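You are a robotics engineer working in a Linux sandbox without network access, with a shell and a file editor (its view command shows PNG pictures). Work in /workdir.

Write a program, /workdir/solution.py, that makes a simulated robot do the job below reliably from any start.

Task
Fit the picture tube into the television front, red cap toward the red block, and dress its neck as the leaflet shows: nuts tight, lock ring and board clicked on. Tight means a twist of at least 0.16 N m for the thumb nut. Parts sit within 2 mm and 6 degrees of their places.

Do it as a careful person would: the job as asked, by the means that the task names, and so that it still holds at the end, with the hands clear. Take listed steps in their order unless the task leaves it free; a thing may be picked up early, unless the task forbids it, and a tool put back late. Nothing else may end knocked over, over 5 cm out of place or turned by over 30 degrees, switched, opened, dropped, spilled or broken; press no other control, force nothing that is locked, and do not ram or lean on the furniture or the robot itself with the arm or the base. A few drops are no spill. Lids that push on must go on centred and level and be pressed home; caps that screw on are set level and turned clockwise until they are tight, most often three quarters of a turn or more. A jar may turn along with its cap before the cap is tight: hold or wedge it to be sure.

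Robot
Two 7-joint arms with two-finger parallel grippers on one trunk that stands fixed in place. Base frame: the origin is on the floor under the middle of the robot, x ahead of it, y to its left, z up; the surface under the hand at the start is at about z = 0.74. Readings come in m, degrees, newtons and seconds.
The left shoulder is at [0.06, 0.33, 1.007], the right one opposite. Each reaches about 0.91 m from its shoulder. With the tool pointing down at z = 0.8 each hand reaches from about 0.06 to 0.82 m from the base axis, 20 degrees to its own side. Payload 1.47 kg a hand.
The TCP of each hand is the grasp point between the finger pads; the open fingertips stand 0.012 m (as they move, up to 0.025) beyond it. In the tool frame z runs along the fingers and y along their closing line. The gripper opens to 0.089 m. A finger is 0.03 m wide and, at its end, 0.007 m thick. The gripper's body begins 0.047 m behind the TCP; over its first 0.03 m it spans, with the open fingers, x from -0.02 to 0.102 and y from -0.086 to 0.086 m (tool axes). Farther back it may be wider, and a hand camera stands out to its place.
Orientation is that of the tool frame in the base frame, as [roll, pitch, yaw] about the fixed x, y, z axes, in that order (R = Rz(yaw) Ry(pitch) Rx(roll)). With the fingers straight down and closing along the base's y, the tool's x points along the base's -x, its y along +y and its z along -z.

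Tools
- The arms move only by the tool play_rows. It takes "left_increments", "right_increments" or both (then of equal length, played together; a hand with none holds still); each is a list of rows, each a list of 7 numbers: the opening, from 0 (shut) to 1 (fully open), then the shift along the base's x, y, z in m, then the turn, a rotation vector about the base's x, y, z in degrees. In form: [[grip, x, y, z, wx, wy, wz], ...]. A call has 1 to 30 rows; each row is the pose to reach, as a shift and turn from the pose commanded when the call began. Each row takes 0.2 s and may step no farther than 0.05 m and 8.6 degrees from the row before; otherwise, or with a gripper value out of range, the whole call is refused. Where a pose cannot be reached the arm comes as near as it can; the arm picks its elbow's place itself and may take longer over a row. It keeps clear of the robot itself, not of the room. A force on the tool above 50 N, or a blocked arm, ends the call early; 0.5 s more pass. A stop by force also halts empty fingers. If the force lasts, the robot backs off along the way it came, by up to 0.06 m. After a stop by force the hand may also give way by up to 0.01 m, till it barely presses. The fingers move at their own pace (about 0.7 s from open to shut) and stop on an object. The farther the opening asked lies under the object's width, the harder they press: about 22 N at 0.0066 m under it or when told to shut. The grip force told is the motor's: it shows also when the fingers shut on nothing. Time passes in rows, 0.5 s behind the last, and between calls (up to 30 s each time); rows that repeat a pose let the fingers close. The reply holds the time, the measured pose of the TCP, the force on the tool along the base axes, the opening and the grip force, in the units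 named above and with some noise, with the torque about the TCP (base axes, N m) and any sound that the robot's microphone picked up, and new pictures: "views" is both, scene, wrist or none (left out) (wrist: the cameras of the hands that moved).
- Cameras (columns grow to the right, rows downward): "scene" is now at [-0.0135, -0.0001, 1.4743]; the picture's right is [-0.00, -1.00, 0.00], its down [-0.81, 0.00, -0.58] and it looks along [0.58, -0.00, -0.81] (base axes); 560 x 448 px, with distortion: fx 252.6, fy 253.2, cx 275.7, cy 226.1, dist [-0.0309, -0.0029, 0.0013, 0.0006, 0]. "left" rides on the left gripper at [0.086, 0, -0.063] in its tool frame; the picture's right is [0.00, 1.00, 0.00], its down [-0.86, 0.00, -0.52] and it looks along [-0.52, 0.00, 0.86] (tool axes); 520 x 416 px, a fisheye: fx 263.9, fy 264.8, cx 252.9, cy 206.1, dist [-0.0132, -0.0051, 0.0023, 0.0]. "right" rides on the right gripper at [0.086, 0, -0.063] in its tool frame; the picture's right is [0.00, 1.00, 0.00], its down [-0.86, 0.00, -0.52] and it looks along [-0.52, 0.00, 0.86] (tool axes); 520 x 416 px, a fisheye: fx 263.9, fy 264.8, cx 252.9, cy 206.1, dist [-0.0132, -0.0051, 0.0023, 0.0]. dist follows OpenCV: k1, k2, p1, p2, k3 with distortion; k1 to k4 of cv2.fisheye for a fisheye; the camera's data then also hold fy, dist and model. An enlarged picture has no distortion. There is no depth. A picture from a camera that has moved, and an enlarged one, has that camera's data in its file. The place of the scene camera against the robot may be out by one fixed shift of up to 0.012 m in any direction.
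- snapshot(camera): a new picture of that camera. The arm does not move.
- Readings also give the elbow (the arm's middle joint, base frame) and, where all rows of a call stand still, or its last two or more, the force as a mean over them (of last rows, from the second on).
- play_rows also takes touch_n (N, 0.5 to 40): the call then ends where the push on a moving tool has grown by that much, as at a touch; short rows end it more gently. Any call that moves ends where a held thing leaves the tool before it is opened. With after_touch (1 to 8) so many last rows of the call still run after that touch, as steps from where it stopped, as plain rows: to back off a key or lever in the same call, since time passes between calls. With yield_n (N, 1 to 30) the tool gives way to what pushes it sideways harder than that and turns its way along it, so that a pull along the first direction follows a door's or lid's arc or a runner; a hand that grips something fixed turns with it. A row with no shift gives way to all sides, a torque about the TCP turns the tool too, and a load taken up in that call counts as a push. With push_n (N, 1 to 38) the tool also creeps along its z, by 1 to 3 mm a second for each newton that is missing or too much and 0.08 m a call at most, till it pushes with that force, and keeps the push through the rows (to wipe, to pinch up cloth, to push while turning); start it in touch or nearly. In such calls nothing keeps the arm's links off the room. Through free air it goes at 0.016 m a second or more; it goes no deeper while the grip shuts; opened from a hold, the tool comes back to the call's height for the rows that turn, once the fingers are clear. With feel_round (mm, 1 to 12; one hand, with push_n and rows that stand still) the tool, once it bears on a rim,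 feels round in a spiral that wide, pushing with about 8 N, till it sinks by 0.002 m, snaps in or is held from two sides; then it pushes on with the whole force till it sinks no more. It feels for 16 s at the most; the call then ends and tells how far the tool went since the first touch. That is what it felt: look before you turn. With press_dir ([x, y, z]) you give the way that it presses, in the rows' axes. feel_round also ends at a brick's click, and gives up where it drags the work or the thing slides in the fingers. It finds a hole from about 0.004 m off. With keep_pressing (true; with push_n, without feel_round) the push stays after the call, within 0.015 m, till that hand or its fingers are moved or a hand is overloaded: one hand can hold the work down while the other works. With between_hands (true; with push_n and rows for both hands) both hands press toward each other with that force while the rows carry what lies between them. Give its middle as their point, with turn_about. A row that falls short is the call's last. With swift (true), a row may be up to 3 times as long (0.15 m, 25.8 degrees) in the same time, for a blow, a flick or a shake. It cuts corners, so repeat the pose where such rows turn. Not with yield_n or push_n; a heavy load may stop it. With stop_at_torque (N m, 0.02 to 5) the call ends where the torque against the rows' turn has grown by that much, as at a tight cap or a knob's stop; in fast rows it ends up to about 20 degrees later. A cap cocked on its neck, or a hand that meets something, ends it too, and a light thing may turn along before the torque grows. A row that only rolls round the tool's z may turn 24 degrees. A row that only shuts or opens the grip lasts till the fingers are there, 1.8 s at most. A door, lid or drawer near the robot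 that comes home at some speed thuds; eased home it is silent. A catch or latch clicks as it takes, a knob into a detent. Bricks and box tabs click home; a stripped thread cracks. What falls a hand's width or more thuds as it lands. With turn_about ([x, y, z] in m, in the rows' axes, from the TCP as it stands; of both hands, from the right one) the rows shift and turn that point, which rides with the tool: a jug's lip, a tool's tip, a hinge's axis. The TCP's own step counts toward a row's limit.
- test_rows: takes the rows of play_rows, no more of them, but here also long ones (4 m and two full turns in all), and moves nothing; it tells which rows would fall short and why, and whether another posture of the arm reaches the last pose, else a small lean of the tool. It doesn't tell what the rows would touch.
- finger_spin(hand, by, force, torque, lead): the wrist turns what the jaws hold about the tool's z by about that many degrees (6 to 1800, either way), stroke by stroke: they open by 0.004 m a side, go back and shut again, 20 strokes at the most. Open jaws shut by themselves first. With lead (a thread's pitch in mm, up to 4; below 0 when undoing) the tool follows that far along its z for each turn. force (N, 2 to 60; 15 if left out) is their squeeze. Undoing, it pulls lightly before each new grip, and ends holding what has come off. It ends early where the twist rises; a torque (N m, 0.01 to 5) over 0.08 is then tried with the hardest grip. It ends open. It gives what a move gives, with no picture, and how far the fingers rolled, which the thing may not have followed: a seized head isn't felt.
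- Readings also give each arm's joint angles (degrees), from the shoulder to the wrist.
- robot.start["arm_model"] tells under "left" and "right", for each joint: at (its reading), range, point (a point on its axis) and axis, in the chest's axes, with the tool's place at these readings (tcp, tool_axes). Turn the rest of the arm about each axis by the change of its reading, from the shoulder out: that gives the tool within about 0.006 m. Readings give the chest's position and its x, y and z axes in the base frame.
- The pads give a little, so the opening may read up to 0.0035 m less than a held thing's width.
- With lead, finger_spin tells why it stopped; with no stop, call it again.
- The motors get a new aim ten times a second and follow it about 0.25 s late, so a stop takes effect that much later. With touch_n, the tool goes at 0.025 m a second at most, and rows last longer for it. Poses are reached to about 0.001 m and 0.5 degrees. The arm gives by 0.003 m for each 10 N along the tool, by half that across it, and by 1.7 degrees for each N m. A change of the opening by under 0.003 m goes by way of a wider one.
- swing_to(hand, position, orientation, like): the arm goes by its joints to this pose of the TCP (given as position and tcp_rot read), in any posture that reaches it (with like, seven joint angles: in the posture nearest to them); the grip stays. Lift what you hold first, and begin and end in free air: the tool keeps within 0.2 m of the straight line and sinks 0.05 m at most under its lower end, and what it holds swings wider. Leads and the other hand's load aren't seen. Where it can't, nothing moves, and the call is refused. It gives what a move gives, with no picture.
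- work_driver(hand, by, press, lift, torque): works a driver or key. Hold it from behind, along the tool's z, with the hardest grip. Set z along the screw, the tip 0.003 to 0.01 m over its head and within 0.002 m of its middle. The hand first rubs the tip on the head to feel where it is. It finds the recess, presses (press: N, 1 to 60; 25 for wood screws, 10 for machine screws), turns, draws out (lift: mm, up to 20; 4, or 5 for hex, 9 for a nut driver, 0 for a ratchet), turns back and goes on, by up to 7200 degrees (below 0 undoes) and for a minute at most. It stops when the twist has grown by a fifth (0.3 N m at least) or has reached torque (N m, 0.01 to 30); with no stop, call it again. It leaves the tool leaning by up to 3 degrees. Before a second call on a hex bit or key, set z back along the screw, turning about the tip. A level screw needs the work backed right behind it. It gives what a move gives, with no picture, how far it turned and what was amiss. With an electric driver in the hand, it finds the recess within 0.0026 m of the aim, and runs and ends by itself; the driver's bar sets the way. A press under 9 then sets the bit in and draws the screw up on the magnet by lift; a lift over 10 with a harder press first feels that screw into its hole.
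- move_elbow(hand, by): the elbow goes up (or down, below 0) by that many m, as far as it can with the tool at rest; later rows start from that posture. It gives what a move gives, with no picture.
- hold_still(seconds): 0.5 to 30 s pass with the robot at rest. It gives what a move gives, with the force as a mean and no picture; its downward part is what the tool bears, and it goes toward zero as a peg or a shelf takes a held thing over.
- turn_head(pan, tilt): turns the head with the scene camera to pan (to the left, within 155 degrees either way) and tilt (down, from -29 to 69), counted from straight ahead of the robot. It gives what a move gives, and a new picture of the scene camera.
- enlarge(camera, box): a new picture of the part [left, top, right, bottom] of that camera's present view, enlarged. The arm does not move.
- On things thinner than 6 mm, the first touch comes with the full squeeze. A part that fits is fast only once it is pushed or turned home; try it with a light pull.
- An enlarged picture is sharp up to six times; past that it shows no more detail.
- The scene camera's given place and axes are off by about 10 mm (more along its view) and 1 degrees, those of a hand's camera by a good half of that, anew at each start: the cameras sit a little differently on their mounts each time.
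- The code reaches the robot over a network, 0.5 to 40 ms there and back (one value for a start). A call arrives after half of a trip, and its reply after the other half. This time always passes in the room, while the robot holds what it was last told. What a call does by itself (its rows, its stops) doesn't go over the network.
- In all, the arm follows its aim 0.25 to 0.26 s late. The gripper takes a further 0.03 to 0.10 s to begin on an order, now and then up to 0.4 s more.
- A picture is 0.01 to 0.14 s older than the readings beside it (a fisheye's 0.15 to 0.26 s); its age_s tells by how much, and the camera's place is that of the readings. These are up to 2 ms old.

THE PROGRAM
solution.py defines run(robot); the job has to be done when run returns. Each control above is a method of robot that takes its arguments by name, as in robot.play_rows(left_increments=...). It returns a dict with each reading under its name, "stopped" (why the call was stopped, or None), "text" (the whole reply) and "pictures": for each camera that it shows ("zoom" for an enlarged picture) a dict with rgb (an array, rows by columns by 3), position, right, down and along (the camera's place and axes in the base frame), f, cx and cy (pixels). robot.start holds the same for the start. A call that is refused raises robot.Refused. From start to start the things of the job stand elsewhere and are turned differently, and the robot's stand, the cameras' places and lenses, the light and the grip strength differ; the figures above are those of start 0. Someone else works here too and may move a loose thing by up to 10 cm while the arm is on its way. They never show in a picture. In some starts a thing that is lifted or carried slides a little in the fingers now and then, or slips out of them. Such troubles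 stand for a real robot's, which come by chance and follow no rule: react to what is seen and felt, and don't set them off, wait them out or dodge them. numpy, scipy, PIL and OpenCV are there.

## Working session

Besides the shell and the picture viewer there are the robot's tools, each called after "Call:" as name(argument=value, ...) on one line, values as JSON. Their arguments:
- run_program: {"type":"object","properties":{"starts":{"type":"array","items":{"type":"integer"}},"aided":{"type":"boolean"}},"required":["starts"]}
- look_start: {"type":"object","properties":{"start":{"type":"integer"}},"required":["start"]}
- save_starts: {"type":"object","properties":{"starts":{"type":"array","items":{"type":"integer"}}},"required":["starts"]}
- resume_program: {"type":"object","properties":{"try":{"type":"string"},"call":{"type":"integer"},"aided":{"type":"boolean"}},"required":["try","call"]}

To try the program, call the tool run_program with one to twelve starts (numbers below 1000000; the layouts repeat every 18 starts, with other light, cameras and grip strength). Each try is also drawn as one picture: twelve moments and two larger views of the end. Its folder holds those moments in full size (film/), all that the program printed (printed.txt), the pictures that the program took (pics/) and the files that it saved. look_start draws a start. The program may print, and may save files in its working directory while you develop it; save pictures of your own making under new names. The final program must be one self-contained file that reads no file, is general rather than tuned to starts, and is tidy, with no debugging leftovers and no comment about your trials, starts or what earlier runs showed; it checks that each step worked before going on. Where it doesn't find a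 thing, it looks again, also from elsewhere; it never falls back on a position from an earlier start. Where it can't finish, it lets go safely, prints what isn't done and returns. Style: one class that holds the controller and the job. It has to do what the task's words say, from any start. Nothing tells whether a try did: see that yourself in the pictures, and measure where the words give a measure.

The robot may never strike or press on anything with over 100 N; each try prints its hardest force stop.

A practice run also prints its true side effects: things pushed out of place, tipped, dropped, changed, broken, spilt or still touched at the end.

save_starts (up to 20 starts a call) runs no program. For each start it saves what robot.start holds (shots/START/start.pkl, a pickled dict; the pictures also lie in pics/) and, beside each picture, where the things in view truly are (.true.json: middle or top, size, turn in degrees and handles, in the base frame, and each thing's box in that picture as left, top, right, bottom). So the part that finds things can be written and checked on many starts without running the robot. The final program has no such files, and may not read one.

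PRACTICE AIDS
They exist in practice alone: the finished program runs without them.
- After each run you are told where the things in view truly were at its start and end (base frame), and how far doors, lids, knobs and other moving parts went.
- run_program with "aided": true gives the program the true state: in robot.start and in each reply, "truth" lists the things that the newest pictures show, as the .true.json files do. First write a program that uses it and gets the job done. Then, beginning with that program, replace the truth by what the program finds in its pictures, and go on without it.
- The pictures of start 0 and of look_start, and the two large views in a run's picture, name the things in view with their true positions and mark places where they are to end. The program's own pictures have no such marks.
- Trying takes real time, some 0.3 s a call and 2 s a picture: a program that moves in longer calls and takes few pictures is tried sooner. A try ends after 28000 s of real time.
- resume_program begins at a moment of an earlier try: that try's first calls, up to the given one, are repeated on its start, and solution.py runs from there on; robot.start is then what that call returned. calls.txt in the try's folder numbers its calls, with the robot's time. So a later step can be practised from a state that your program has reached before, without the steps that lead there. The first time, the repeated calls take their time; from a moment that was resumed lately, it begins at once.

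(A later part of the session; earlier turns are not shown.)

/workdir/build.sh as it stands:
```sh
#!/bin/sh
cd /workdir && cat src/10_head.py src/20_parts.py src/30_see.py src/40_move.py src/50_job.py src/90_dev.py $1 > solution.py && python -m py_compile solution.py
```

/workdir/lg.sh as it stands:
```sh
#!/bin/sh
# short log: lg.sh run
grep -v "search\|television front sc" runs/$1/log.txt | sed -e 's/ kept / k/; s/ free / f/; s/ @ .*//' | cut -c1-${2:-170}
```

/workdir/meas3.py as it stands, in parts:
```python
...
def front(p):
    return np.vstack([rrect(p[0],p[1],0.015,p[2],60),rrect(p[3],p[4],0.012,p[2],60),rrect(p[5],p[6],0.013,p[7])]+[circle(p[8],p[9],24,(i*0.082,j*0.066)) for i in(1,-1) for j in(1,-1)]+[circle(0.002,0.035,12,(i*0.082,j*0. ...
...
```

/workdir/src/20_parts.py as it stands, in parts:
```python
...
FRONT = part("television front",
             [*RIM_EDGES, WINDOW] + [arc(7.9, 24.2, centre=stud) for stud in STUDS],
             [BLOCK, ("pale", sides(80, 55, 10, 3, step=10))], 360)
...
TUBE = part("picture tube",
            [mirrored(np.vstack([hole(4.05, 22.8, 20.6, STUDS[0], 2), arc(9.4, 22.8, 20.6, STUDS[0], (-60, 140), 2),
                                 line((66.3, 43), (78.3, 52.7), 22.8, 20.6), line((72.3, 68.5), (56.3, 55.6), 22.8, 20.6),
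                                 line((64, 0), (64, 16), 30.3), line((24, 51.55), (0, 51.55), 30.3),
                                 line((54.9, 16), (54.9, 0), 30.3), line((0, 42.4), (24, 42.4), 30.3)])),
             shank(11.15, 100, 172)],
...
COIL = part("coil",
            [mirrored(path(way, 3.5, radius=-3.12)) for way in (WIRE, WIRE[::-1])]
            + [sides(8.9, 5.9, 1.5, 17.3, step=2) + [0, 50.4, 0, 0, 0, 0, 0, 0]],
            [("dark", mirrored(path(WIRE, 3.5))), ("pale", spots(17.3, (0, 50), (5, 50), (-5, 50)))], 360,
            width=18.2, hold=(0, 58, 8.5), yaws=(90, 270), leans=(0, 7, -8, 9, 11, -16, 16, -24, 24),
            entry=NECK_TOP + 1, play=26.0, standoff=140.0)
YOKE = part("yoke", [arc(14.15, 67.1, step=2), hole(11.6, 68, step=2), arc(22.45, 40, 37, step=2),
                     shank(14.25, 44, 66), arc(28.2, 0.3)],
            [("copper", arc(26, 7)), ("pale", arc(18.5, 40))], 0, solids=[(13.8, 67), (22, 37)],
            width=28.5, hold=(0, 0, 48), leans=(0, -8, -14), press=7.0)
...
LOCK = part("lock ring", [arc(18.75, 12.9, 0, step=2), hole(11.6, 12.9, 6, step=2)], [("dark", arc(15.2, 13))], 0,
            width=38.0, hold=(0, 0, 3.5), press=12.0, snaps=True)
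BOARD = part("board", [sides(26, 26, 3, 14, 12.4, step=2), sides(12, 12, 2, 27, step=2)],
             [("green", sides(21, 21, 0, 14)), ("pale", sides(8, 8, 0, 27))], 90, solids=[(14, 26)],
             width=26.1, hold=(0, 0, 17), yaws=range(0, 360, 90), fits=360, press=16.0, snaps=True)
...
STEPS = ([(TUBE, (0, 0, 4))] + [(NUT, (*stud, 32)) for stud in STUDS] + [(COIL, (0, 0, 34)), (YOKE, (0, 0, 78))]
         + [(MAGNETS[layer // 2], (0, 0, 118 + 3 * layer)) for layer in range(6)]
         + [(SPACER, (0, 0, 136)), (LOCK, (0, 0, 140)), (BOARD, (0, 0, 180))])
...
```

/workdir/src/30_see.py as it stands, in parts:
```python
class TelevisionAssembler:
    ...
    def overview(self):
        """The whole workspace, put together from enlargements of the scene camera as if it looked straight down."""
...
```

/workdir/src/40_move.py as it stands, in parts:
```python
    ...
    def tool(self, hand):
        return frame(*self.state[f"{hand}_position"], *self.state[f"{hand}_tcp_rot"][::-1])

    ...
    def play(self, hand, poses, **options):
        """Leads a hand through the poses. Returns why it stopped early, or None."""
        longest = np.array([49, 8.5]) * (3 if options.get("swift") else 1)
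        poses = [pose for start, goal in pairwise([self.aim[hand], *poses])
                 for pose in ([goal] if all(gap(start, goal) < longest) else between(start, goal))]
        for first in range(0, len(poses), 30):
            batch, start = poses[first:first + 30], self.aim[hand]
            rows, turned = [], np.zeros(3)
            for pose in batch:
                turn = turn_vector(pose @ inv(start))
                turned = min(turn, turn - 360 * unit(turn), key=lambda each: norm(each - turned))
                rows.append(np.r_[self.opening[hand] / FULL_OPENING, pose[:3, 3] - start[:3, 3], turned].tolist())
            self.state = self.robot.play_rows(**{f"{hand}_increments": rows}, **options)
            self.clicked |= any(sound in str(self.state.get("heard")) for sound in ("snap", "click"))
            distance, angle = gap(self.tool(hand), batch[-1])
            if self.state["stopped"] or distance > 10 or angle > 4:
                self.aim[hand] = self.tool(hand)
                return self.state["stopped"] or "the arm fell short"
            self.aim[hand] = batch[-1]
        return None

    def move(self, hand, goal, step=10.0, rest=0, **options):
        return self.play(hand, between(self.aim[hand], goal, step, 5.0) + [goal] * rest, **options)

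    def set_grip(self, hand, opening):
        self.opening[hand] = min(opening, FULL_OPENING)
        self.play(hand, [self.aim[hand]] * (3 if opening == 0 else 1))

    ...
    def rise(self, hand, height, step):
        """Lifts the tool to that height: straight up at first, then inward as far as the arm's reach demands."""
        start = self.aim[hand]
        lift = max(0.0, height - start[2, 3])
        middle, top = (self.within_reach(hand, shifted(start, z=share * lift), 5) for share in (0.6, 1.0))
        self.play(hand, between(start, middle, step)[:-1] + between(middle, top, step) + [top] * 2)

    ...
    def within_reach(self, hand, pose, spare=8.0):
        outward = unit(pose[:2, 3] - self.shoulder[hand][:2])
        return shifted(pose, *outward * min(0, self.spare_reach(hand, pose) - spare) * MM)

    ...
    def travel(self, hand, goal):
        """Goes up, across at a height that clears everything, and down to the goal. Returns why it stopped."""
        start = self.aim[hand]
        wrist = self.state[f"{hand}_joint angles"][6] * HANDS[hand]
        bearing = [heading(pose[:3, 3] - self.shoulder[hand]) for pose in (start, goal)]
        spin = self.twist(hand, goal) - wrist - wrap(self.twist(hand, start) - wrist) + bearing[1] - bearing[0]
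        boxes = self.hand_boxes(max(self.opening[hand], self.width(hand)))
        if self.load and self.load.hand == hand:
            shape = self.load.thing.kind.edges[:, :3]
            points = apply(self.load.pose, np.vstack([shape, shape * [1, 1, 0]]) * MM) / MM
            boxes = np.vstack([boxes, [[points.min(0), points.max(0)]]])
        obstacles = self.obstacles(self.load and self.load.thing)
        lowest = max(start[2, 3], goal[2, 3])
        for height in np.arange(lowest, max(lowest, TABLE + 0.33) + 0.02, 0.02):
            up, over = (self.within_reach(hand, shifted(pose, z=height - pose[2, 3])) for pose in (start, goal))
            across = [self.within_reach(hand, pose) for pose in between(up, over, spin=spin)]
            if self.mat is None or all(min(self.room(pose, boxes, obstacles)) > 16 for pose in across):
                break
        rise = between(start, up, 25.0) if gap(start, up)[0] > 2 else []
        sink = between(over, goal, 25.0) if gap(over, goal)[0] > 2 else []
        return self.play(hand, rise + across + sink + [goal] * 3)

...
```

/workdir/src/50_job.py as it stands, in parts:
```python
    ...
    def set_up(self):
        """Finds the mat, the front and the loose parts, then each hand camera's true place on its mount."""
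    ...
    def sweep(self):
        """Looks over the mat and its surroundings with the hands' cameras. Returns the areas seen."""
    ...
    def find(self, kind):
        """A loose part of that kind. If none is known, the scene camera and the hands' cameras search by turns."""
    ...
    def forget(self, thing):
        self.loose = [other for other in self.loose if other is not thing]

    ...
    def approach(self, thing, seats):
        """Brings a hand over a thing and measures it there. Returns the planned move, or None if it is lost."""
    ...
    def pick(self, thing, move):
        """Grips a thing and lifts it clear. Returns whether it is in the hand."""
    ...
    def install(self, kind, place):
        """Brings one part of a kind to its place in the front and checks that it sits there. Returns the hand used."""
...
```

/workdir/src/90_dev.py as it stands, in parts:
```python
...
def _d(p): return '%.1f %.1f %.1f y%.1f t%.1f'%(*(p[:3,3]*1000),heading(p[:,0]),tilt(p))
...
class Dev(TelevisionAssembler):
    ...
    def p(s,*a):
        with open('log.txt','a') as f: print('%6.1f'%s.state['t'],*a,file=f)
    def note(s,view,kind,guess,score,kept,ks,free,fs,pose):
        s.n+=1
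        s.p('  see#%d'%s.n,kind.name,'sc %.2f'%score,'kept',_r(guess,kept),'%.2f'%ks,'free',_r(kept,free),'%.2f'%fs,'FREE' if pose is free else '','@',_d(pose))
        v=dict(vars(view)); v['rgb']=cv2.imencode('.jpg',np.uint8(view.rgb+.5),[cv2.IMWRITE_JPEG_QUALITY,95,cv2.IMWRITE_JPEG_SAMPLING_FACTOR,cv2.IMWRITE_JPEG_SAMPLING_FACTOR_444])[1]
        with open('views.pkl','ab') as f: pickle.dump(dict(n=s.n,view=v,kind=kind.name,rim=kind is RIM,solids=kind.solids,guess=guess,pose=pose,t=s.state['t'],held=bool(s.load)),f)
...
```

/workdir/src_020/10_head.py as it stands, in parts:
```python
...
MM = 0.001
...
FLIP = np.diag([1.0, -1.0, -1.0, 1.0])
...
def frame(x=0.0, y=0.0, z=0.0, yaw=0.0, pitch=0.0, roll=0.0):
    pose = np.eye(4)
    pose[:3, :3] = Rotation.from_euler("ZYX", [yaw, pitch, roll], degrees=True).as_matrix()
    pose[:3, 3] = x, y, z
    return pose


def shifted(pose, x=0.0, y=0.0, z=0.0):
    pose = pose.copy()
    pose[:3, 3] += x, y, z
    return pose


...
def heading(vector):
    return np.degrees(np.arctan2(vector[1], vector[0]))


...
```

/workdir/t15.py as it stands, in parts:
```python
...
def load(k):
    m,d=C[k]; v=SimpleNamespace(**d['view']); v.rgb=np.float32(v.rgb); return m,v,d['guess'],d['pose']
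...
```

```bash
cd /workdir; ./lg.sh 021_start64 200 | grep -v "^ *[0-9.]* *plan" | tail -32; echo; ./lg.sh 021_start51 200 | sed -n '/===== purple/,$p' | cut -c1-190
```

```text
 158.3   see#15 thumb nut sc 1.85 k(-3.61 -11.45 0.00 y-0.2 t0.0) 1.00 f(0.47 0.05 0.66 y-0.0 t0.0) 1.00 
 161.3   see#16 thumb nut sc 1.47 k(0.27 0.08 0.00 y0.1 t0.0) 1.00 f(0.35 -0.24 0.67 y0.1 t0.1) 1.00 
 177.6   see#17 thumb nut sc 1.20 k(-6.54 -20.81 0.00 y1.1 t0.0) 0.32 f(3.35 -0.97 2.06 y3.3 t10.9) 0.34 
 181.4   see#18 thumb nut sc 1.89 k(-3.67 -9.05 0.00 y-0.0 t0.0) 1.00 f(0.38 -0.17 0.70 y0.1 t0.2) 1.00 
 195.8   see#19 thumb nut sc 1.82 k(-0.12 -0.17 0.00 y0.1 t0.0) 1.00 f(0.28 0.17 0.49 y0.0 t0.0) 1.00 
 214.2   see#20 thumb nut sc 1.63 k(0.35 0.37 -0.00 y0.1 t0.0) 0.99 f(-0.16 -0.02 -0.01 y-0.2 t0.5) 0.99 
 214.2   load change (0.35 0.37 -0.00 y0.1 t0.0) w 22.6 F 24.8
 221.4   insert thumb nut left -0.02 drop 0.0 clicked False F [0.2, 0.3, -0.3]
 312.5   tighten span 225 2129:0.00 2138:-0.03 2147:0.01 2156:0.07 2165:0.10 2174:-0.06 2183:-0.04 2192:0.11 2201:0.13 2210:0.28
 316.4   see#22 thumb nut sc 1.61 k(0.65 -0.05 0.00 y5.6 t0.0) 0.95 f(-0.67 0.26 -1.04 y0.3 t0.1) 0.95 
 316.4   PLACED (0.65 -0.05 0.00 y5.6 t0.0)
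 316.4 ===== thumb nut (-82.0, -66.0, 32)
 328.1   see#23 thumb nut sc 1.62 k(2.60 -14.49 0.00 y0.4 t0.0) 1.00 f(0.28 0.19 0.49 y-0.0 t0.1) 1.00 
 331.5   see#24 thumb nut sc 1.83 k(-0.26 -0.04 0.00 y-0.3 t0.0) 1.00 f(0.02 0.27 0.43 y0.1 t0.1) 1.00 
 345.8   see#25 thumb nut sc 1.55 k(-0.29 -0.09 0.00 y8.7 t0.0) 1.00 f(0.21 0.58 0.53 y0.9 t0.4) 0.98 
 345.8   load change (-0.29 -0.09 0.00 y8.7 t0.0) w 21.5 F 25.0
 352.3   insert thumb nut left 1.78 drop 0.0 clicked False F [0.1, 0.3, -0.4]
 354.1   see#27 thumb nut sc 1.54 k(0.00 -0.19 0.00 y1.3 t0.0) 0.78 f(0.08 0.34 0.66 y-0.6 t0.8) 0.98 
 354.1   load change (0.00 -0.19 0.00 y1.3 t0.0) w 21.5 F 25.1
 361.6   insert thumb nut left -0.61 drop 0.0 clicked False F [0.4, -0.1, -0.8]
 465.7   tighten span 150 1500:0.08 2129:-0.01 2138:0.04 2147:0.03 2156:0.06 2165:0.04 2174:0.08 2183:0.15 2192:0.07 2201:0.01 2210:0.04 2219:0.22 2228:0.32
 468.8   see#29 thumb nut sc 1.74 k(0.35 0.83 0.00 y7.9 t0.0) 0.95 f(-0.18 -0.18 -0.38 y-0.1 t0.0) 0.94 
 468.8   PLACED (0.35 0.83 0.00 y7.9 t0.0)
 468.8 ===== thumb nut (-82.0, 66.0, 32)
 472.4   see#30 thumb nut sc 1.76 k(-4.58 -11.64 0.00 y0.2 t0.0) 1.00 f(0.45 0.31 0.62 y-0.0 t0.1) 1.00 
 486.4   !! left n14  at 652.6 175.9 822.4 y32.4 t0.4 err [-30.   27.1  -0.5] F [-1.0, -1.8, -0.8] M [0.18, 0.0, 0.0] w 0.1 J7 33  stopped in row 11 (left hand): the held thing left the tool; the comm
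 531.3   see#31 thumb nut sc 1.39 k(7.54 -5.01 0.00 y20.4 t0.0) 0.33 f(-4.16 0.87 -8.16 y-1.5 t0.2) 0.66 FREE
 547.3   see#32 thumb nut sc 1.25 k(0.41 0.23 0.00 y-9.2 t0.0) 0.59 f(-2.30 -0.54 -3.88 y-0.5 t2.5) 0.65 FREE
 547.3   load change (-1.95 0.06 -3.87 y-9.7 t2.5) w 21.6 F 25.0
 557.1   insert thumb nut left -2.87 drop 0.0 clicked False F [0.1, -0.1, -0.1]
 560.8   tighten span 0 
 571.5 end; cpu 101

 899.9 ===== purple ring (0, 0, 118)
 899.9 plan purple ring right cost 5.97 tw -10>16 lean 0  0.0s
 906.8   see#49 purple ring sc 1.78 k(-3.14 0.22 0.00 y-0.0 t0.0) 0.99 f(0.16 -0.01 0.23 y-0.0 t0.1) 1.00 
 906.8 plan purple ring right cost 5.80 tw -10>16 lean 0  0.0s
 924.2   see#50 purple ring sc 1.52 k(-0.63 -0.08 0.00 y0.4 t0.0) 0.51 f(1.08 -0.15 1.28 y0.2 t2.9) 0.82 FREE
 924.2   load change (0.45 -0.23 1.28 y0.6 t2.9) w 40.9 F 26.6
 937.8   insert purple ring left -0.37 drop 6.7 clicked False F [-0.3, 1.1, -0.3]
 941.2   see#52 purple ring sc 0.93 k(0.37 0.72 0.00 y-0.3 t0.0) 0.83 f(0.02 -0.22 2.04 y0.4 t6.6) 0.79 
 941.2   PLACED (0.37 0.72 0.00 y-0.3 t0.0)
 941.2 ===== purple ring (0, 0, 121)
 941.2 plan purple ring right cost 5.01 tw -23>16 lean 0  0.1s
 947.2   see#53 purple ring sc 1.78 k(-3.06 0.10 0.00 y-0.0 t0.0) 0.99 f(0.25 -0.01 0.35 y-0.0 t0.1) 0.99 
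 947.2 plan purple ring right cost 4.96 tw -23>16 lean 0  0.1s
 965.0   see#54 purple ring sc 1.53 k(-0.47 -0.13 -0.00 y0.1 t0.0) 0.70 f(0.83 -0.04 0.89 y-0.1 t0.9) 0.82 FREE
 965.0   load change (0.36 -0.18 0.88 y-0.0 t0.9) w 41.1 F 26.6
 979.3   insert purple ring left -0.12 drop 5.5 clicked False F [0.2, -0.1, 0.4]
 982.7   see#56 purple ring sc 0.87 k(-1.04 -0.19 0.00 y-0.1 t0.0) 0.56 f(-0.47 -0.03 -0.81 y0.2 t1.2) 0.61 FREE
 982.7   PLACED (-1.51 -0.22 -0.81 y0.2 t1.2)
 987.1   see#58 purple ring sc 1.10 k(-1.00 0.65 0.00 y-1.3 t0.0) 0.46 f(-0.39 0.43 -0.99 y3.1 t1.9) 0.56 FREE
 987.1   PLACED (-1.38 1.09 -0.99 y1.8 t1.9)
 987.1 plan purple ring right cost 8.23 tw 17>16 lean 0  0.1s
 993.1   see#59 purple ring sc 0.91 k(-0.44 -1.22 -0.04 y-2.1 t1.9) 0.42 f(-0.33 -0.06 1.31 y16.8 t6.6) 0.54 FREE
 993.1 plan purple ring right cost 7.87 tw 32>16 lean 0  0.1s
1011.1 plan purple ring right cost 7.84 tw 32>16 lean 0  0.1s
1012.8   see#60 purple ring sc 0.89 k(0.92 0.28 0.09 y-16.0 t6.6) 0.33 f(11.07 1.50 13.55 y-1.3 t15.7) 0.38 FREE
1191.7 end; cpu 326
```

View /workdir/runs/021_start64/film.png

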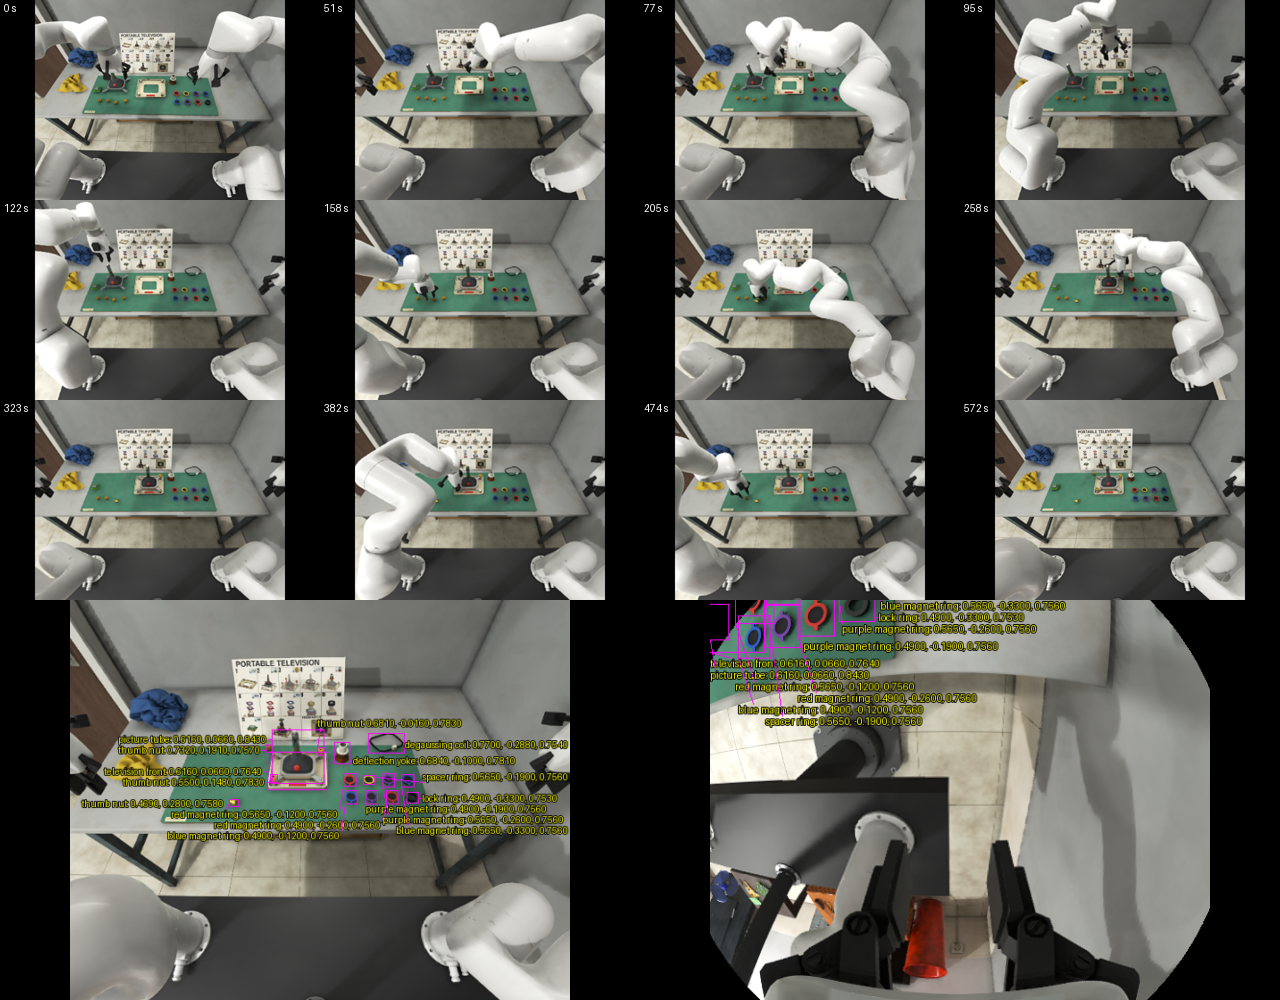

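```bash
cd /workdir; python off2.py 520 021_start64:15-18,30-32 021_start51:56,58; sed -n '/^ 15[0-9]\./,/^ 18[2-9]\./p' runs/021_start64/moves.txt | cut -c1-200 | head -24; grep "search thumb" runs/021_start64/log.txt; grep -n "^ 4[78][0-9]\." runs/021_start64/moves.txt | cut -c1-260
```

```text
 150.1 left n1  at 614.9 65.3 908.5 y0.4 t0.3 err [ 0.9 -0.5  0.4] F [-0.1, -0.2, 0.1] M [0.0, 0.02, 0.03] w 38.1 J7 17  
 152.7 left n10  at 613.8 65.7 984.8 y0.4 t0.3 err [-0.2 -0.1 -0.2] F [0.4, 0.1, 0.9] M [-0.02, -0.01, 0.03] w 38.1 J7 18  
 158.3 left n20  at 474.2 311.6 817.6 y15.0 t0.1 err [-0.  -0.8  1.4] F [-0.2, -0.3, -0.2] M [0.0, -0.01, 0.01] w 38.1 J7 13  
 161.3 left n8  at 474.3 300.2 816.9 y-15.3 t0.1 err [ 0.6 -0.2  0.7] F [0.5, 0.2, -0.3] M [0.0, -0.01, 0.01] w 38.1 J7 -15  
 163.1 left n2  at 475.1 300.1 816.8 y-15.3 t0.1 err [ 1.2 -0.4  0.6] F [0.1, 0.2, 0.3] M [0.01, -0.03, -0.04] w 38.1 J7 -15  
 165.0 left n7 {'touch_n': 8.0} at 474.3 300.4 795.0 y-15.3 t0.1 err [ 0.4 -0.1 -0.2] F [0.6, 0.1, 0.3] M [-0.02, 0.05, -0.03] w 38.1 J7 -18  
 168.8 left n16 {'touch_n': 4.0} at 474.3 300.4 779.5 y-14.8 t0.1 err [ 0.4 -0.1  0.3] F [0.0, 0.4, -0.3] M [0.0, 0.01, 0.03] w 38.1 J7 -21  
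 170.3 left n3  at 474.3 300.3 779.7 y-14.8 t0.1 err [ 0.4 -0.2  0.5] F [-0.5, 0.2, 0.6] M [-0.03, 0.01, 0.01] w 21.2 J7 -21  
 172.9 left n10  at 474.3 299.9 814.2 y-14.8 t0.1 err [ 0.4 -0.6  0. ] F [0.2, -0.5, 0.0] M [0.0, 0.02, 0.01] w 0.0 J7 -15  
 174.0 left n1  at 474.2 299.9 814.1 y-14.8 t0.1 err [ 0.3 -0.6 -0.1] F [0.4, -0.2, 1.3] M [0.02, 0.0, 0.04] w 38.0 J7 -15  
 175.6 left n5  at 473.9 300.0 816.1 y-14.8 t0.1 err [-0.  -0.5 -0.1] F [0.4, 0.0, -0.1] M [-0.01, -0.01, 0.0] w 38.0 J7 -15  
 177.6 left n5  at 473.9 300.0 816.1 y-14.8 t0.1 err [-0.  -0.5 -0.1] F [0.1, 0.6, 0.1] M [0.04, 0.01, -0.03] w 38.0 J7 -15  
 181.4 left n6  at 492.3 244.2 816.8 y-14.8 t0.1 err [ 1.3 -1.   0.6] F [0.1, 0.1, 0.9] M [0.0, 0.0, -0.03] w 38.0 J7 -10  
 187.9 left n24  at 300.5 471.8 1067.5 y0.1 t0.4 err [ 0.5  1.8 -2.5] F [-0.6, -0.2, -0.8] M [0.02, 0.0, -0.05] w 38.0 J7 1  
  15.2   search thumb nut 1.74 498 312 | 1.72 515 245 | 1.72 515 430 | 1.71 515 367
 496.2   search thumb nut 1.45 592 242 | 1.08 464 291
175: 472.4 left n13  at 492.6 368.9 813.6 y45.0 t0.4 err [ 1.6  1.1 -2.6] F [0.4, -1.3, -0.9] M [0.01, 0.0, 0.01] w 38.8 J7 29  
176: 473.9 left n3  at 489.6 356.1 815.8 y44.9 t0.4 err [ 0.   0.7 -0.4] F [0.1, 0.1, -0.2] M [0.03, -0.01, 0.03] w 38.8 J7 32  
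177: 475.9 left n7 {'touch_n': 8.0} at 489.8 354.8 795.8 y45.0 t0.4 err [ 0.2 -0.6  0.6] F [0.8, -0.5, 0.5] M [0.03, -0.01, 0.01] w 38.8 J7 29  
178: 479.6 left n16 {'touch_n': 4.0} at 490.4 356.2 777.8 y45.5 t0.1 err [ 0.8  0.8 -1.4] F [-0.7, 0.0, 0.0] M [0.02, -0.03, 0.02] w 38.8 J7 26  
179: 481.2 left n3  at 490.4 356.2 777.8 y45.5 t0.1 err [ 0.8  0.8 -1.4] F [-0.2, 0.6, -0.1] M [0.05, 0.0, -0.01] w 22.8 J7 26  
180: 483.7 left n10  at 489.9 356.2 813.8 y45.5 t0.2 err [ 0.3  0.8 -0.4] F [0.2, -0.1, -0.6] M [0.01, 0.03, 0.0] w 22.8 J7 32  
181: 486.4 left n14  at 652.6 175.9 822.4 y32.4 t0.4 err [-30.   27.1  -0.5] F [-1.0, -1.8, -0.8] M [0.18, 0.0, 0.0] w 0.1 J7 33  stopped in row 11 (left hand): the held thing left the tool; the commanded pose is now the measured one
182: 487.6 left n1  at 652.1 179.9 822.7 y32.8 t0.4 err [-0.5  4.   0.3] F [0.1, -0.5, 0.4] M [0.02, -0.02, -0.02] w 38.0 J7 33  
183: 489.1 left n5  at 652.1 179.9 822.7 y32.8 t0.4 err [-0.5  4.   0.3] F [-0.1, -0.5, 0.3] M [-0.03, -0.04, 0.02] w 38.0 J7 33  
```

View /workdir/pics/m.png

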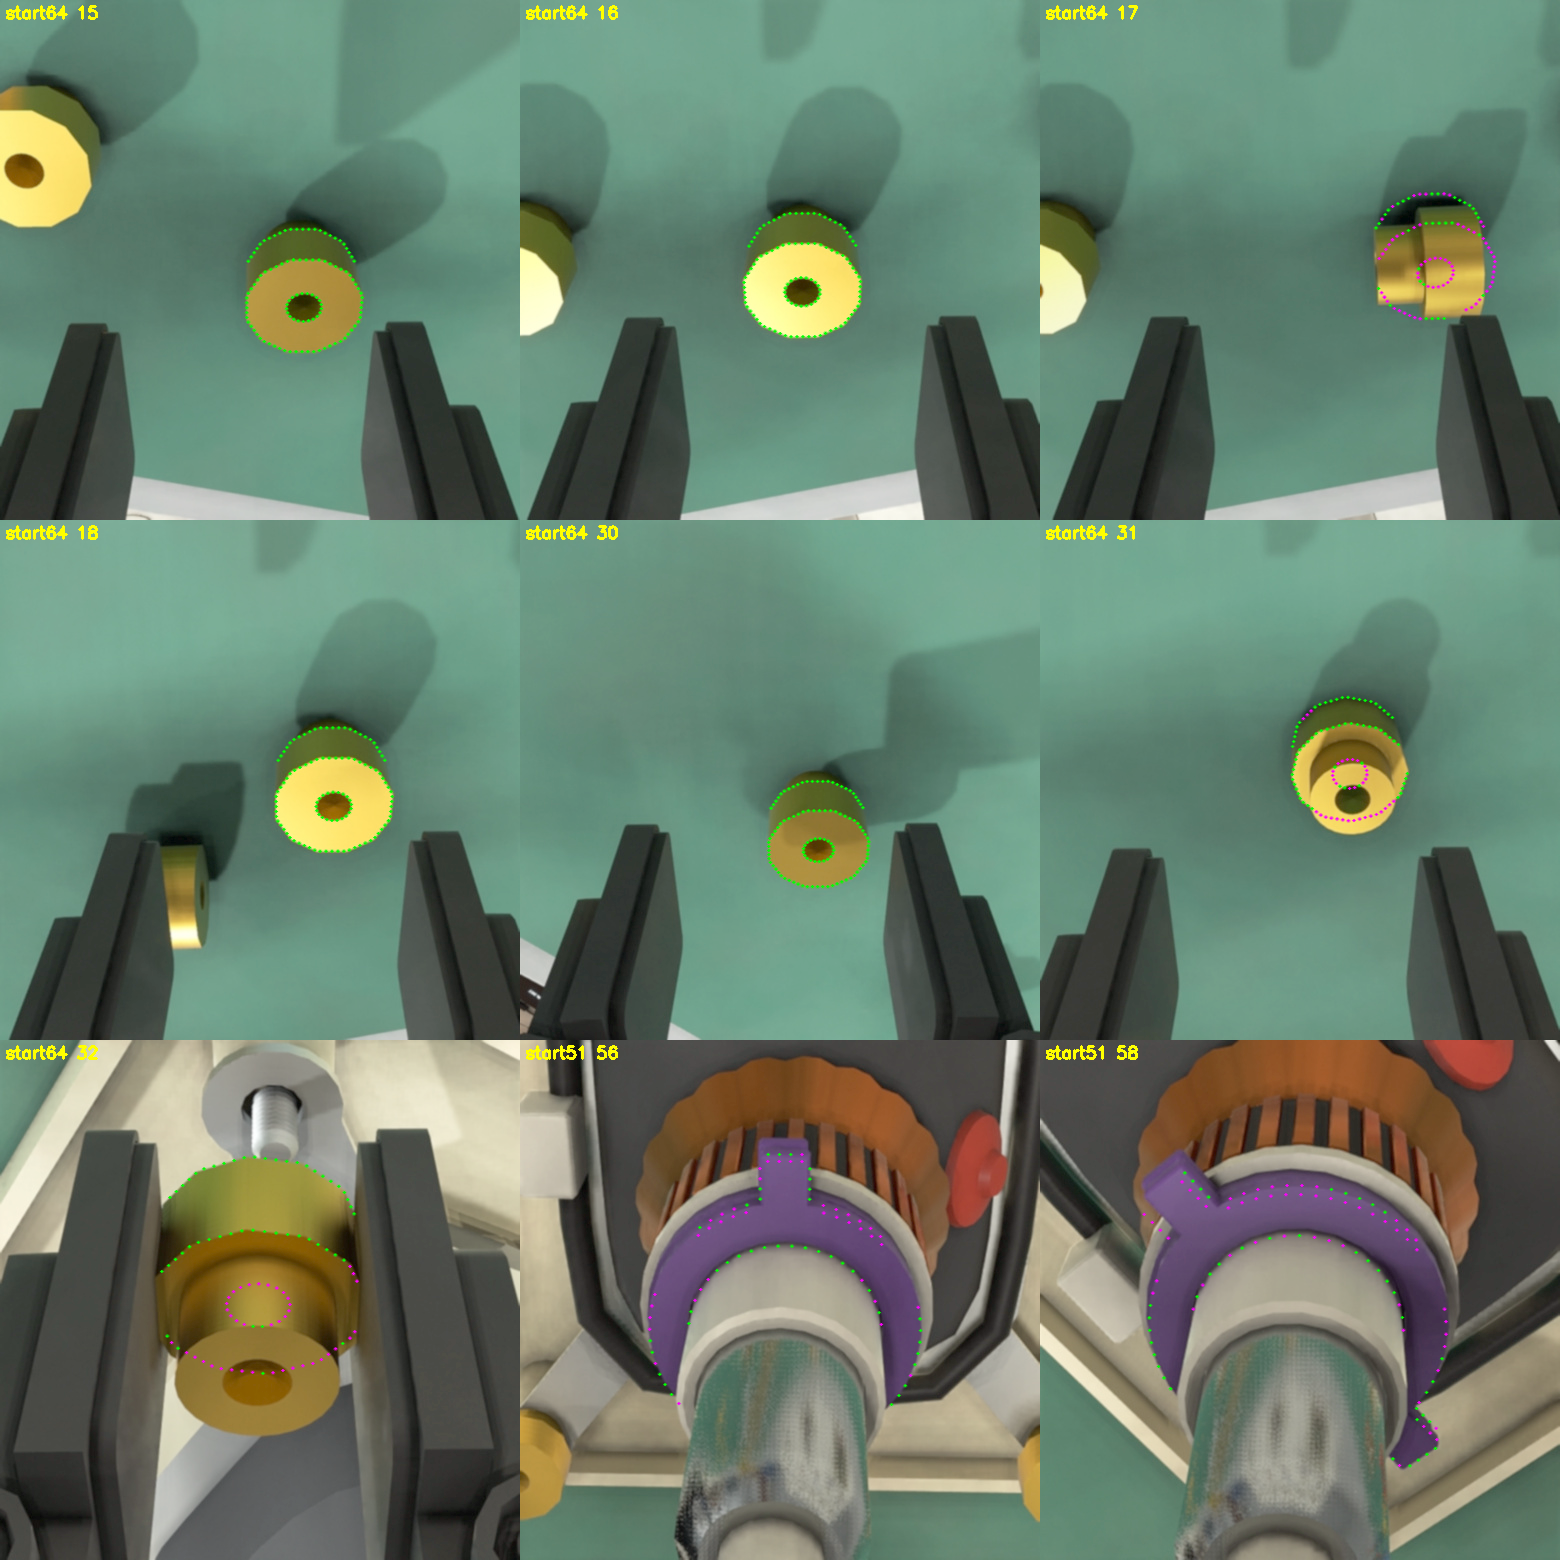

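```bash
cd /workdir; for r in runs/01[78]_* runs/02*; do echo "== $r carries $(grep -c 'load change' $r/log.txt) left: $(grep -c 'left the tool' $r/log.txt) end $(tail -1 $r/log.txt)"; awk '/=====/{k=$3" "$4} /load change/{gsub(/[()yt]/,""); if ($4*$4+$5*$5+$6*$6>6 || $8>3.5) print "    ",k,$0}' $r/log.txt; awk '{for(i=1;i<=NF;i++) if($i=="w") w=$(i+1); if (pw>15 && pw<42 && w<3) print "   EMPTY",$0; pw=w}' $r/moves.txt | cut -c1-110; done
```

```text
== runs/017_start3 carries  left:  end 
== runs/018_start18 carries 0 left: 0 end  128.4 end; cpu 28
== runs/018_start21 carries 32 left: 0 end 1656.6 end; cpu 103
     coil (0,  890.8   load change 0.44 7.96 0.10 -0.4 3.1 w 18.3 F 28.3
     coil (0,  894.3   load change 0.26 -7.35 -0.26 0.4 3.3 w 18.3 F 28.1
     purple ring 1048.1   load change 0.09 -0.38 1.67 0.5 5.4 w 40.7 F 27.6
     purple ring 1182.6   load change -0.16 -0.35 1.28 0.1 4.2 w 41.0 F 27.7
     red ring 1254.2   load change -0.11 -0.42 1.73 0.2 5.3 w 40.7 F 27.6
     blue ring 1374.3   load change -0.67 -0.41 1.83 0.5 5.0 w 40.8 F 27.7
     blue ring 1410.7   load change 0.23 0.02 2.60 -0.0 7.9 w 40.7 F 28.4
== runs/018_start22 carries 19 left: 0 end 1335.2 end; cpu 70
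     red ring 1070.9   load change -0.03 -0.38 1.58 0.3 6.2 w 40.8 F 21.7
== runs/018_start26 carries 0 left: 0 end  117.3 end; cpu 27
== runs/018_start28 carries 5 left: 0 end  773.6 end; cpu 41
== runs/018_start31 carries 10 left: 1 end 1179.4 end; cpu 161
   EMPTY  483.8 left n14  at 547.7 232.2 824.1 y64.4 t0.3 err [-27.6  19.8   0.6] F [-1.0, -0.2, -0.3] M [0.1,
== runs/020_start43 carries 22 left: 0 end 1416.0 end; cpu 205
     coil (0,  772.8   load change -2.11 4.22 8.23 -2.1 4.0 w 18.4 F 23.9
     coil (0,  813.3   load change 0.61 0.90 -3.47 0.9 3.9 w 17.7 F 23.8
   EMPTY  728.2 right n10  at 652.9 -305.8 816.0 y5.7 t5.9 err [-0.6  0.7  0.6] F [0.2, 0.4, 0.3] M [-0.02, -0
== runs/020_start46 carries 5 left: 0 end  693.5 end; cpu 64
== runs/021_start48 carries 19 left: 0 end 1327.3 end; cpu 210
== runs/021_start51 carries 12 left: 0 end 1191.7 end; cpu 326
     yoke (0,  861.8   load change 3.59 3.37 -2.83 -0.0 1.6 w 27.2 F 26.4
== runs/021_start52 carries 24 left: 3 end 1569.7 end; cpu 420
     red ring 1209.5   load change 0.38 0.08 1.59 -8.5 4.4 w 40.5 F 22.6
   EMPTY  137.9 left n16  at 461.6 170.0 957.8 y-27.7 t0.1 err [ 9.  69.3 20. ] F [0.1, -0.4, 0.2] M [0.12, -0
   EMPTY  769.1 left n10  at 320.3 347.7 810.6 y-13.0 t0.3 err [ 0.8  1.4 -3.5] F [0.3, 0.6, 0.0] M [0.0, -0.0
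   EMPTY 1519.7 left n33  at 421.0 303.1 1006.6 y25.8 t0.6 err [-32.2 200.8  19.5] F [0.5, -0.9, 0.0] M [0.0, 
== runs/021_start64 carries 5 left: 1 end  571.5 end; cpu 101
     thumb nut  547.3   load change -1.95 0.06 -3.87 -9.7 2.5 w 21.6 F 25.0
   EMPTY  172.9 left n10  at 474.3 299.9 814.2 y-14.8 t0.1 err [ 0.4 -0.6  0. ] F [0.2, -0.5, 0.0] M [0.0, 0.0
   EMPTY  486.4 left n14  at 652.6 175.9 822.4 y32.4 t0.4 err [-30.   27.1  -0.5] F [-1.0, -1.8, -0.8] M [0.18
   EMPTY  560.8 left n3  at 681.0 148.6 810.9 y130.4 t0.3 err [-1.1  0.7 -0.1] F [-0.9, 0.0, 1.2] M [0.0, -0.0grep: runs/017_start3/log.txt: No such file or directory
grep: runs/017_start3/log.txt: No such file or directory
tail: cannot open 'runs/017_start3/log.txt' for reading: No such file or directory
awk: fatal: cannot open file `runs/017_start3/log.txt' for reading: No such file or directory
```

```bash
cd /workdir; for r in 021_start48 021_start52 021_start51; do echo == $r; grep "=====\|PLACED\|insert\|!!\|RELAY\|neck\|NONE" runs/$r/log.txt | sed -e 's/clicked //; s/F \[.*//; s/drop 0.0 //' | awk '/=====/{printf "\n%s %s:",$1,$3; next} {$1=""; printf "%s;",$0}' | cut -c1-420; done
```

```text
== 021_start48

113.8 picture: insert picture tube left 0.10 False; PLACED (-0.01 0.05 0.00 y-0.1 t0.0);
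208.3 thumb: insert thumb nut left 0.20 False; PLACED (-0.78 -1.67 0.00 y5.9 t0.0);
321.4 thumb: insert thumb nut left -0.20 False; PLACED (0.80 1.33 0.00 y8.9 t0.0);
498.5 thumb: insert thumb nut left 1.90 False; insert thumb nut left -0.70 False; PLACED (1.10 0.87 0.00 y-1.0 t0.0);
620.6 thumb: insert thumb nut left -0.99 False; PLACED (-0.73 -0.74 0.00 y4.3 t0.0); neck [[0.05, 0.22, 0.0], [-0.12, 0.31, 0.0]];
753.0 coil: plan coil right cost 7.51 tw 21>-12 lean 8 RELAY 407.9 232.0 746.9 y-45.0 t0.0 3.2s; plan coil right cost 7.96 tw 20>-53 lean 8 RELAY 407.9 207.0 746.9 y-90.0 t0.0 2.8s; insert coil left -0.01 False; PLACED (-0.02 0.43 0.00 y-0.2 t0.0);
879.2 yoke: insert yoke left -0.20 False; PLACED (0.34 -0.51 0.00 y-0.0 t0.0);
924.9 purple: insert purple ring left 0.60 drop 5.5 False; PLACED (-0.02 -0.13 0.69 y0.5 t5.9); PLACED (-0.03 0.08 0.00 y-0.3 t0.0);
978.0 purple: insert purple ring left 0.60 drop 5.5 False; PLACED (-0.76 -0.11 -0.80 y0.7 t3.5);
1022.7 red: insert red ring left 1.00 drop 5.5 False; PLACED (-1.05 0.14 -0.51 y0.6 t3.1);
1067.0 red: insert red ring left 0.18 drop 6.0 False; PLACED (-0.59 -0.18 0.00 y0.1 t0.0);
1109.0 blue: insert blue ring left -0.01 drop 6.4 False; PLACED (-0.32 -0.02 0.00 y2.2 t0.0);
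1150.4 blue: insert blue ring left -0.99 drop 5.5 False; PLACED (0.11 -0.98 0.00 y-0.3 t0.0);
1192.2 spacer: insert spacer left 0.05 drop 6.2 False; PLACED (0.17 -0.97 0.00 y-0.0 t0.0);
1229.8 lock: insert lock ring left -0.30 True; PLACED (0.17 -0.60 0.00 y-0.0 t0.0);
1270.1 board: !! left n17 {'touch_n': 16.0} at 565.4 67.5 966.7 y-91.3 t0.4 err [-0.2 -0.2 7.4]; insert board left -0.18 True; PLACED (0.24 -0.12 0.00 y-0.2 t0.0);
== 021_start52

114.9 picture: !! left n16 at 461.6 170.0 957.8 y-27.7 t0.1 err [ 9. 69.3 20. ]; insert picture tube left -0.13 False; PLACED (-0.86 0.44 0.00 y0.0 t0.0);
214.8 thumb: insert thumb nut left 0.40 False; PLACED (-1.83 2.11 0.00 y9.2 t0.0);
346.0 thumb: insert thumb nut left 1.30 False; PLACED (-0.13 -0.56 0.00 y10.8 t0.0);
458.6 thumb: insert thumb nut left 2.10 False; insert thumb nut left -0.60 False; PLACED (0.97 0.28 0.00 y10.0 t0.0);
716.2 thumb: !! left n10 at 320.3 347.7 810.6 y-13.0 t0.3 err [ 0.8 1.4 -3.5]; insert thumb nut left 2.00 False; insert thumb nut left 0.25 False; PLACED (-0.48 1.14 0.00 y12.3 t0.0); neck [[-0.62, 0.34, 0.0], [-0.68, 0.6, 0.0]];
916.6 coil: plan coil right cost 3.96 tw 52>37 lean 0 RELAY 282.0 17.4 746.8 y180.0 t0.0 3.6s; plan coil right cost 3.77 tw 51>37 lean 0 RELAY 282.0 17.4 746.8 y180.0 t0.0 4.0s; insert coil left -0.10 False; PLACED (-0.56 0.74 0.00 y0.2 t0.0);
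1042.5 yoke: insert yoke left 0.10 False; PLACED (-0.21 -0.35 0.00 y0.0 t0.0);
1089.2 purple: insert purple ring left 0.77 drop 8.1 False; PLACED (-0.89 -0.21 0.00 y1.4 t0.0);
1130.2 purple: insert purple ring left 17.20 drop 5.5 False; insert purple ring left 0.30 drop 5.5 False; PLACED (0.14 0.05 0.00 y0.8 t0.0);
1184.0 red: insert red ring left 0.82 drop 7.5 False; PLACED (0.08 0.16 0.00 y-0.9 t0.0);
1226.4 red: insert red ring left 12.60 drop 5.5 False; insert red ring left 12.10 drop 5.5 False; insert red ring left 12.30 drop 5.5 False; insert red ring left -0.90 drop 5.5 False; PLACED (0.69 -0.50 0.00 y0.1 t0.0);
1306.9 blue: insert blue ring left 0.17 drop 6.0 False; PLACED (0.00 -0.11 0.00 y0.2 t0.0);
1367.1 blue: insert blue ring left 0.20 drop 5.5 False; PLACED (-0.01 -0.09 0.00 y0.4 t0.0);
1410.1 spacer: insert spacer left -0.73 drop 4.0 False; PLACED (0.55 -0.76 0.00 y-0.0 t0.0);
1449.4 lock: insert lock ring left 0.46 True; PLACED (-0.48 -0.34 0.00 y0.0 t0.0);
1490.2 board: !! left n33 at 421.0 303.1 1006.6 y25.8 t0.6 err [-32.2 200.8 19.5]; !! left n17 {'touch_n': 16.0} at 451.2 104.2 969.8 y-45.2 t1.8 err [-0.3 -0.1 7.5]; insert board left -0.13 True; PLACED (-0.21 0.31 0.00 y-0.3 t0.0);
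== 021_start51

112.7 picture: insert picture tube left -0.11 False; PLACED (-0.17 -0.54 0.00 y0.3 t0.0);
157.7 thumb: insert thumb nut left 0.16 False; PLACED (1.06 0.63 0.00 y3.8 t0.0);
287.3 thumb: insert thumb nut left 0.16 False; PLACED (0.31 0.20 0.00 y6.1 t0.0);
416.6 thumb: insert thumb nut left -0.04 False; PLACED (-0.04 -0.75 0.00 y-13.1 t0.0);
548.8 thumb: insert thumb nut left -0.20 False; PLACED (-0.27 -0.84 0.00 y5.2 t0.0); neck [[-0.21, -0.4, 0.0], [-0.2, -0.41, 0.0]];
715.8 coil: plan coil right cost 5.52 tw -20>-108 lean 0 RELAY 372.7 163.6 746.8 y45.0 t0.0 3.3s; plan coil right cost 5.34 tw -19>-108 lean 0 RELAY 372.7 163.6 746.8 y45.0 t0.0 3.3s; insert coil left -0.11 False; PLACED (-0.13 -0.08 0.80 y-1.0 t0.3);
836.7 yoke: insert yoke left 47.77 False; insert yoke left 0.49 False; PLACED (0.49 -0.06 0.00 y0.0 t0.0);
899.9 purple: insert purple ring left -0.37 drop 6.7 False; PLACED (0.37 0.72 0.00 y-0.3 t0.0);
941.2 purple: insert purple ring left -0.12 drop 5.5 False; PLACED (-1.51 -0.22 -0.81 y0.2 t1.2); PLACED (-1.38 1.09 -0.99 y1.8 t1.9);
```

```bash
cd /workdir; cat > x3.py <<'E'

class Chaos:
    """opens the fingers for a moment in the next long loaded move"""
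    def __init__(s,robot): s.r=robot; s.share=None
    def __getattr__(s,n): return getattr(s.r,n)
    def play_rows(s,**k):
        key=[n for n in k if n.endswith('increments')][0]; rows=k[key]
        if s.share is not None and len(rows)>=8 and rows[0][0]==0:
            i=int(s.share*(len(rows)-3)); s.share=None
            rows=[list(r) for r in rows[:i+4]]
            for r in rows[i:i+2]: r[0]=min(1,s.width+0.1)
            k[key]=rows; s.r.play_rows(**k)
            return s.r.play_rows(**{key:[[0]*7]*3})
        return s.r.play_rows(**k)
def ONLY(d):
    d.run=lambda:None
    d.robot=Chaos(d.robot)
    d.set_up(); d.install(TUBE,(0,0,4))
    tilted=d.front[0,3]>0.49
    rng=np.random.default_rng(int(d.front[0,3]*1e5))
    order=[STEPS[i] for i in (15,6,14,1,2,3,4,7,8,9,10,11,12,13,5)]
    for kind,place in order:
      try:
        seat=frame(*np.array(place)*MM); seats=[seat@frame(yaw=y) for y in range(0,360,kind.fits)]
        if not any(t.kind is kind for t in d.loose): continue
        thing=d.find(kind); move=d.approach(thing,seats)
        if move is None or not d.pick(thing,move): continue
        h=move.hand; d.robot.width=kind.width/89
        if tilted and kind in_(BOARD,LOCK,YOKE,COIL):
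            y={'board':0.30,'yoke':0.12,'lock ring':-0.02,'coil':0.42}[kind.name]; x=d.mat[:,0].min()+(0.06 if kind is not COIL else 0.2)
            if h=='right': y=min(y,0.12)
            g=frame(x,y,0.747+0.15,heading(np.array([x,y,0])-d.shoulder[h]))@FLIP
            d.travel(h,g); g=frame(x,y,0.747+(0.09 if kind is COIL else 0.07),heading(g[:,0]),-75)@FLIP
            d.p('turn',d.move(h,shifted(g,z=0.08)),d.move(h,g),d.state[h+'_joint angles']); d.set_grip(h,kind.width+16); d.load=None
            d.move(h,frame(x,y,0.747+0.22,heading(g[:,0]))@FLIP)
        else:
            d.robot.share=sh=rng.uniform(0.2,1)
            goal=d.front@shifted(seat,z=(kind.entry+10-place[2])*MM)@move.grip if move.seat is not None else shifted(move.goal@move.grip,z=.025)
            if move.seat is not None: goal=d.front@shifted(move.seat,z=(kind.entry+10-place[2])*MM)@move.grip
            d.travel(h,d.within_reach(h,goal)); d.p('DROP',kind.name,'%.2f'%sh,_d(d.tool(h)),d.state.get('heard'))
            d.load=None; d.set_grip(h,60); d.rise(h,1.0,20)
        d.forget(thing)
      except Exception: traceback.print_exc()
    v=d.overview(); cv2.imwrite('end_top.jpg',np.uint8(v.rgb[...,::-1]))
    pickle.dump((v.pose,v.centre,v.focal,d.front,d.mat,d.mount),open('end_top.pkl','wb'))
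    for v,m,r in d.sweep(): d.note(v,FRONT,d.front,0,d.front,0,d.front,0,d.front)
    truth={}
    for t in d.robot.turn_head(pan=0,tilt=55).get('truth',[]): pass
E
sed -i 's/kind in_(BOARD,LOCK,YOKE,COIL)/kind.name in("board","lock ring","yoke","coil")/; /truth={}/d; /for t in d.robot.turn_head/d' x3.py; ./build.sh x3.py; python - <<'E'
import pickle
s=pickle.load(open('/workdir/shots/0/start.pkl','rb'))
for j in s['arm_model']['left']['joints'] if 'joints' in s['arm_model']['left'] else [s['arm_model']['left']]: print(j)
E
```

```text
{'at': [28.75, -3.84, 2.3, 108.77, 0.16, 75.06, -148.97], 'range': [[-175.0, 175.0], [-116.0, 118.0], [-175.0, 175.0], [-3.0, 181.0], [-175.0, 175.0], [-95.0, 178.0], [-175.0, 175.0]], 'point': [[0.06, 0.33, 0.0], [0.06, 0.33, 0.0], [0.0428, 0.3394, 0.2923], [0.0877, 0.3124, 0.2959], [0.3884, 0.1315, 0.2825], [0.3884, 0.1315, 0.2825], [0.4535, 0.0924, 0.1855]], 'axis': [[0.0, 0.0, -1.0], [0.4809, 0.8768, 0.0], [0.0587, -0.0322, -0.9978], [0.5156, 0.8568, 0.0027], [-0.8282, 0.4976, 0.2578], [0.515, 0.8572, 0.0001], [0.0, -0.0001, 1.0]], 'slides': [False, False, False, False, False, False, False], 'tcp': [0.4535, 0.0924, 0.0357], 'tool_axes': [[-1.0, -0.0005, 0.0], [-0.0005, 1.0, 0.0001], [0.0, 0.0001, -1.0]]}
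```

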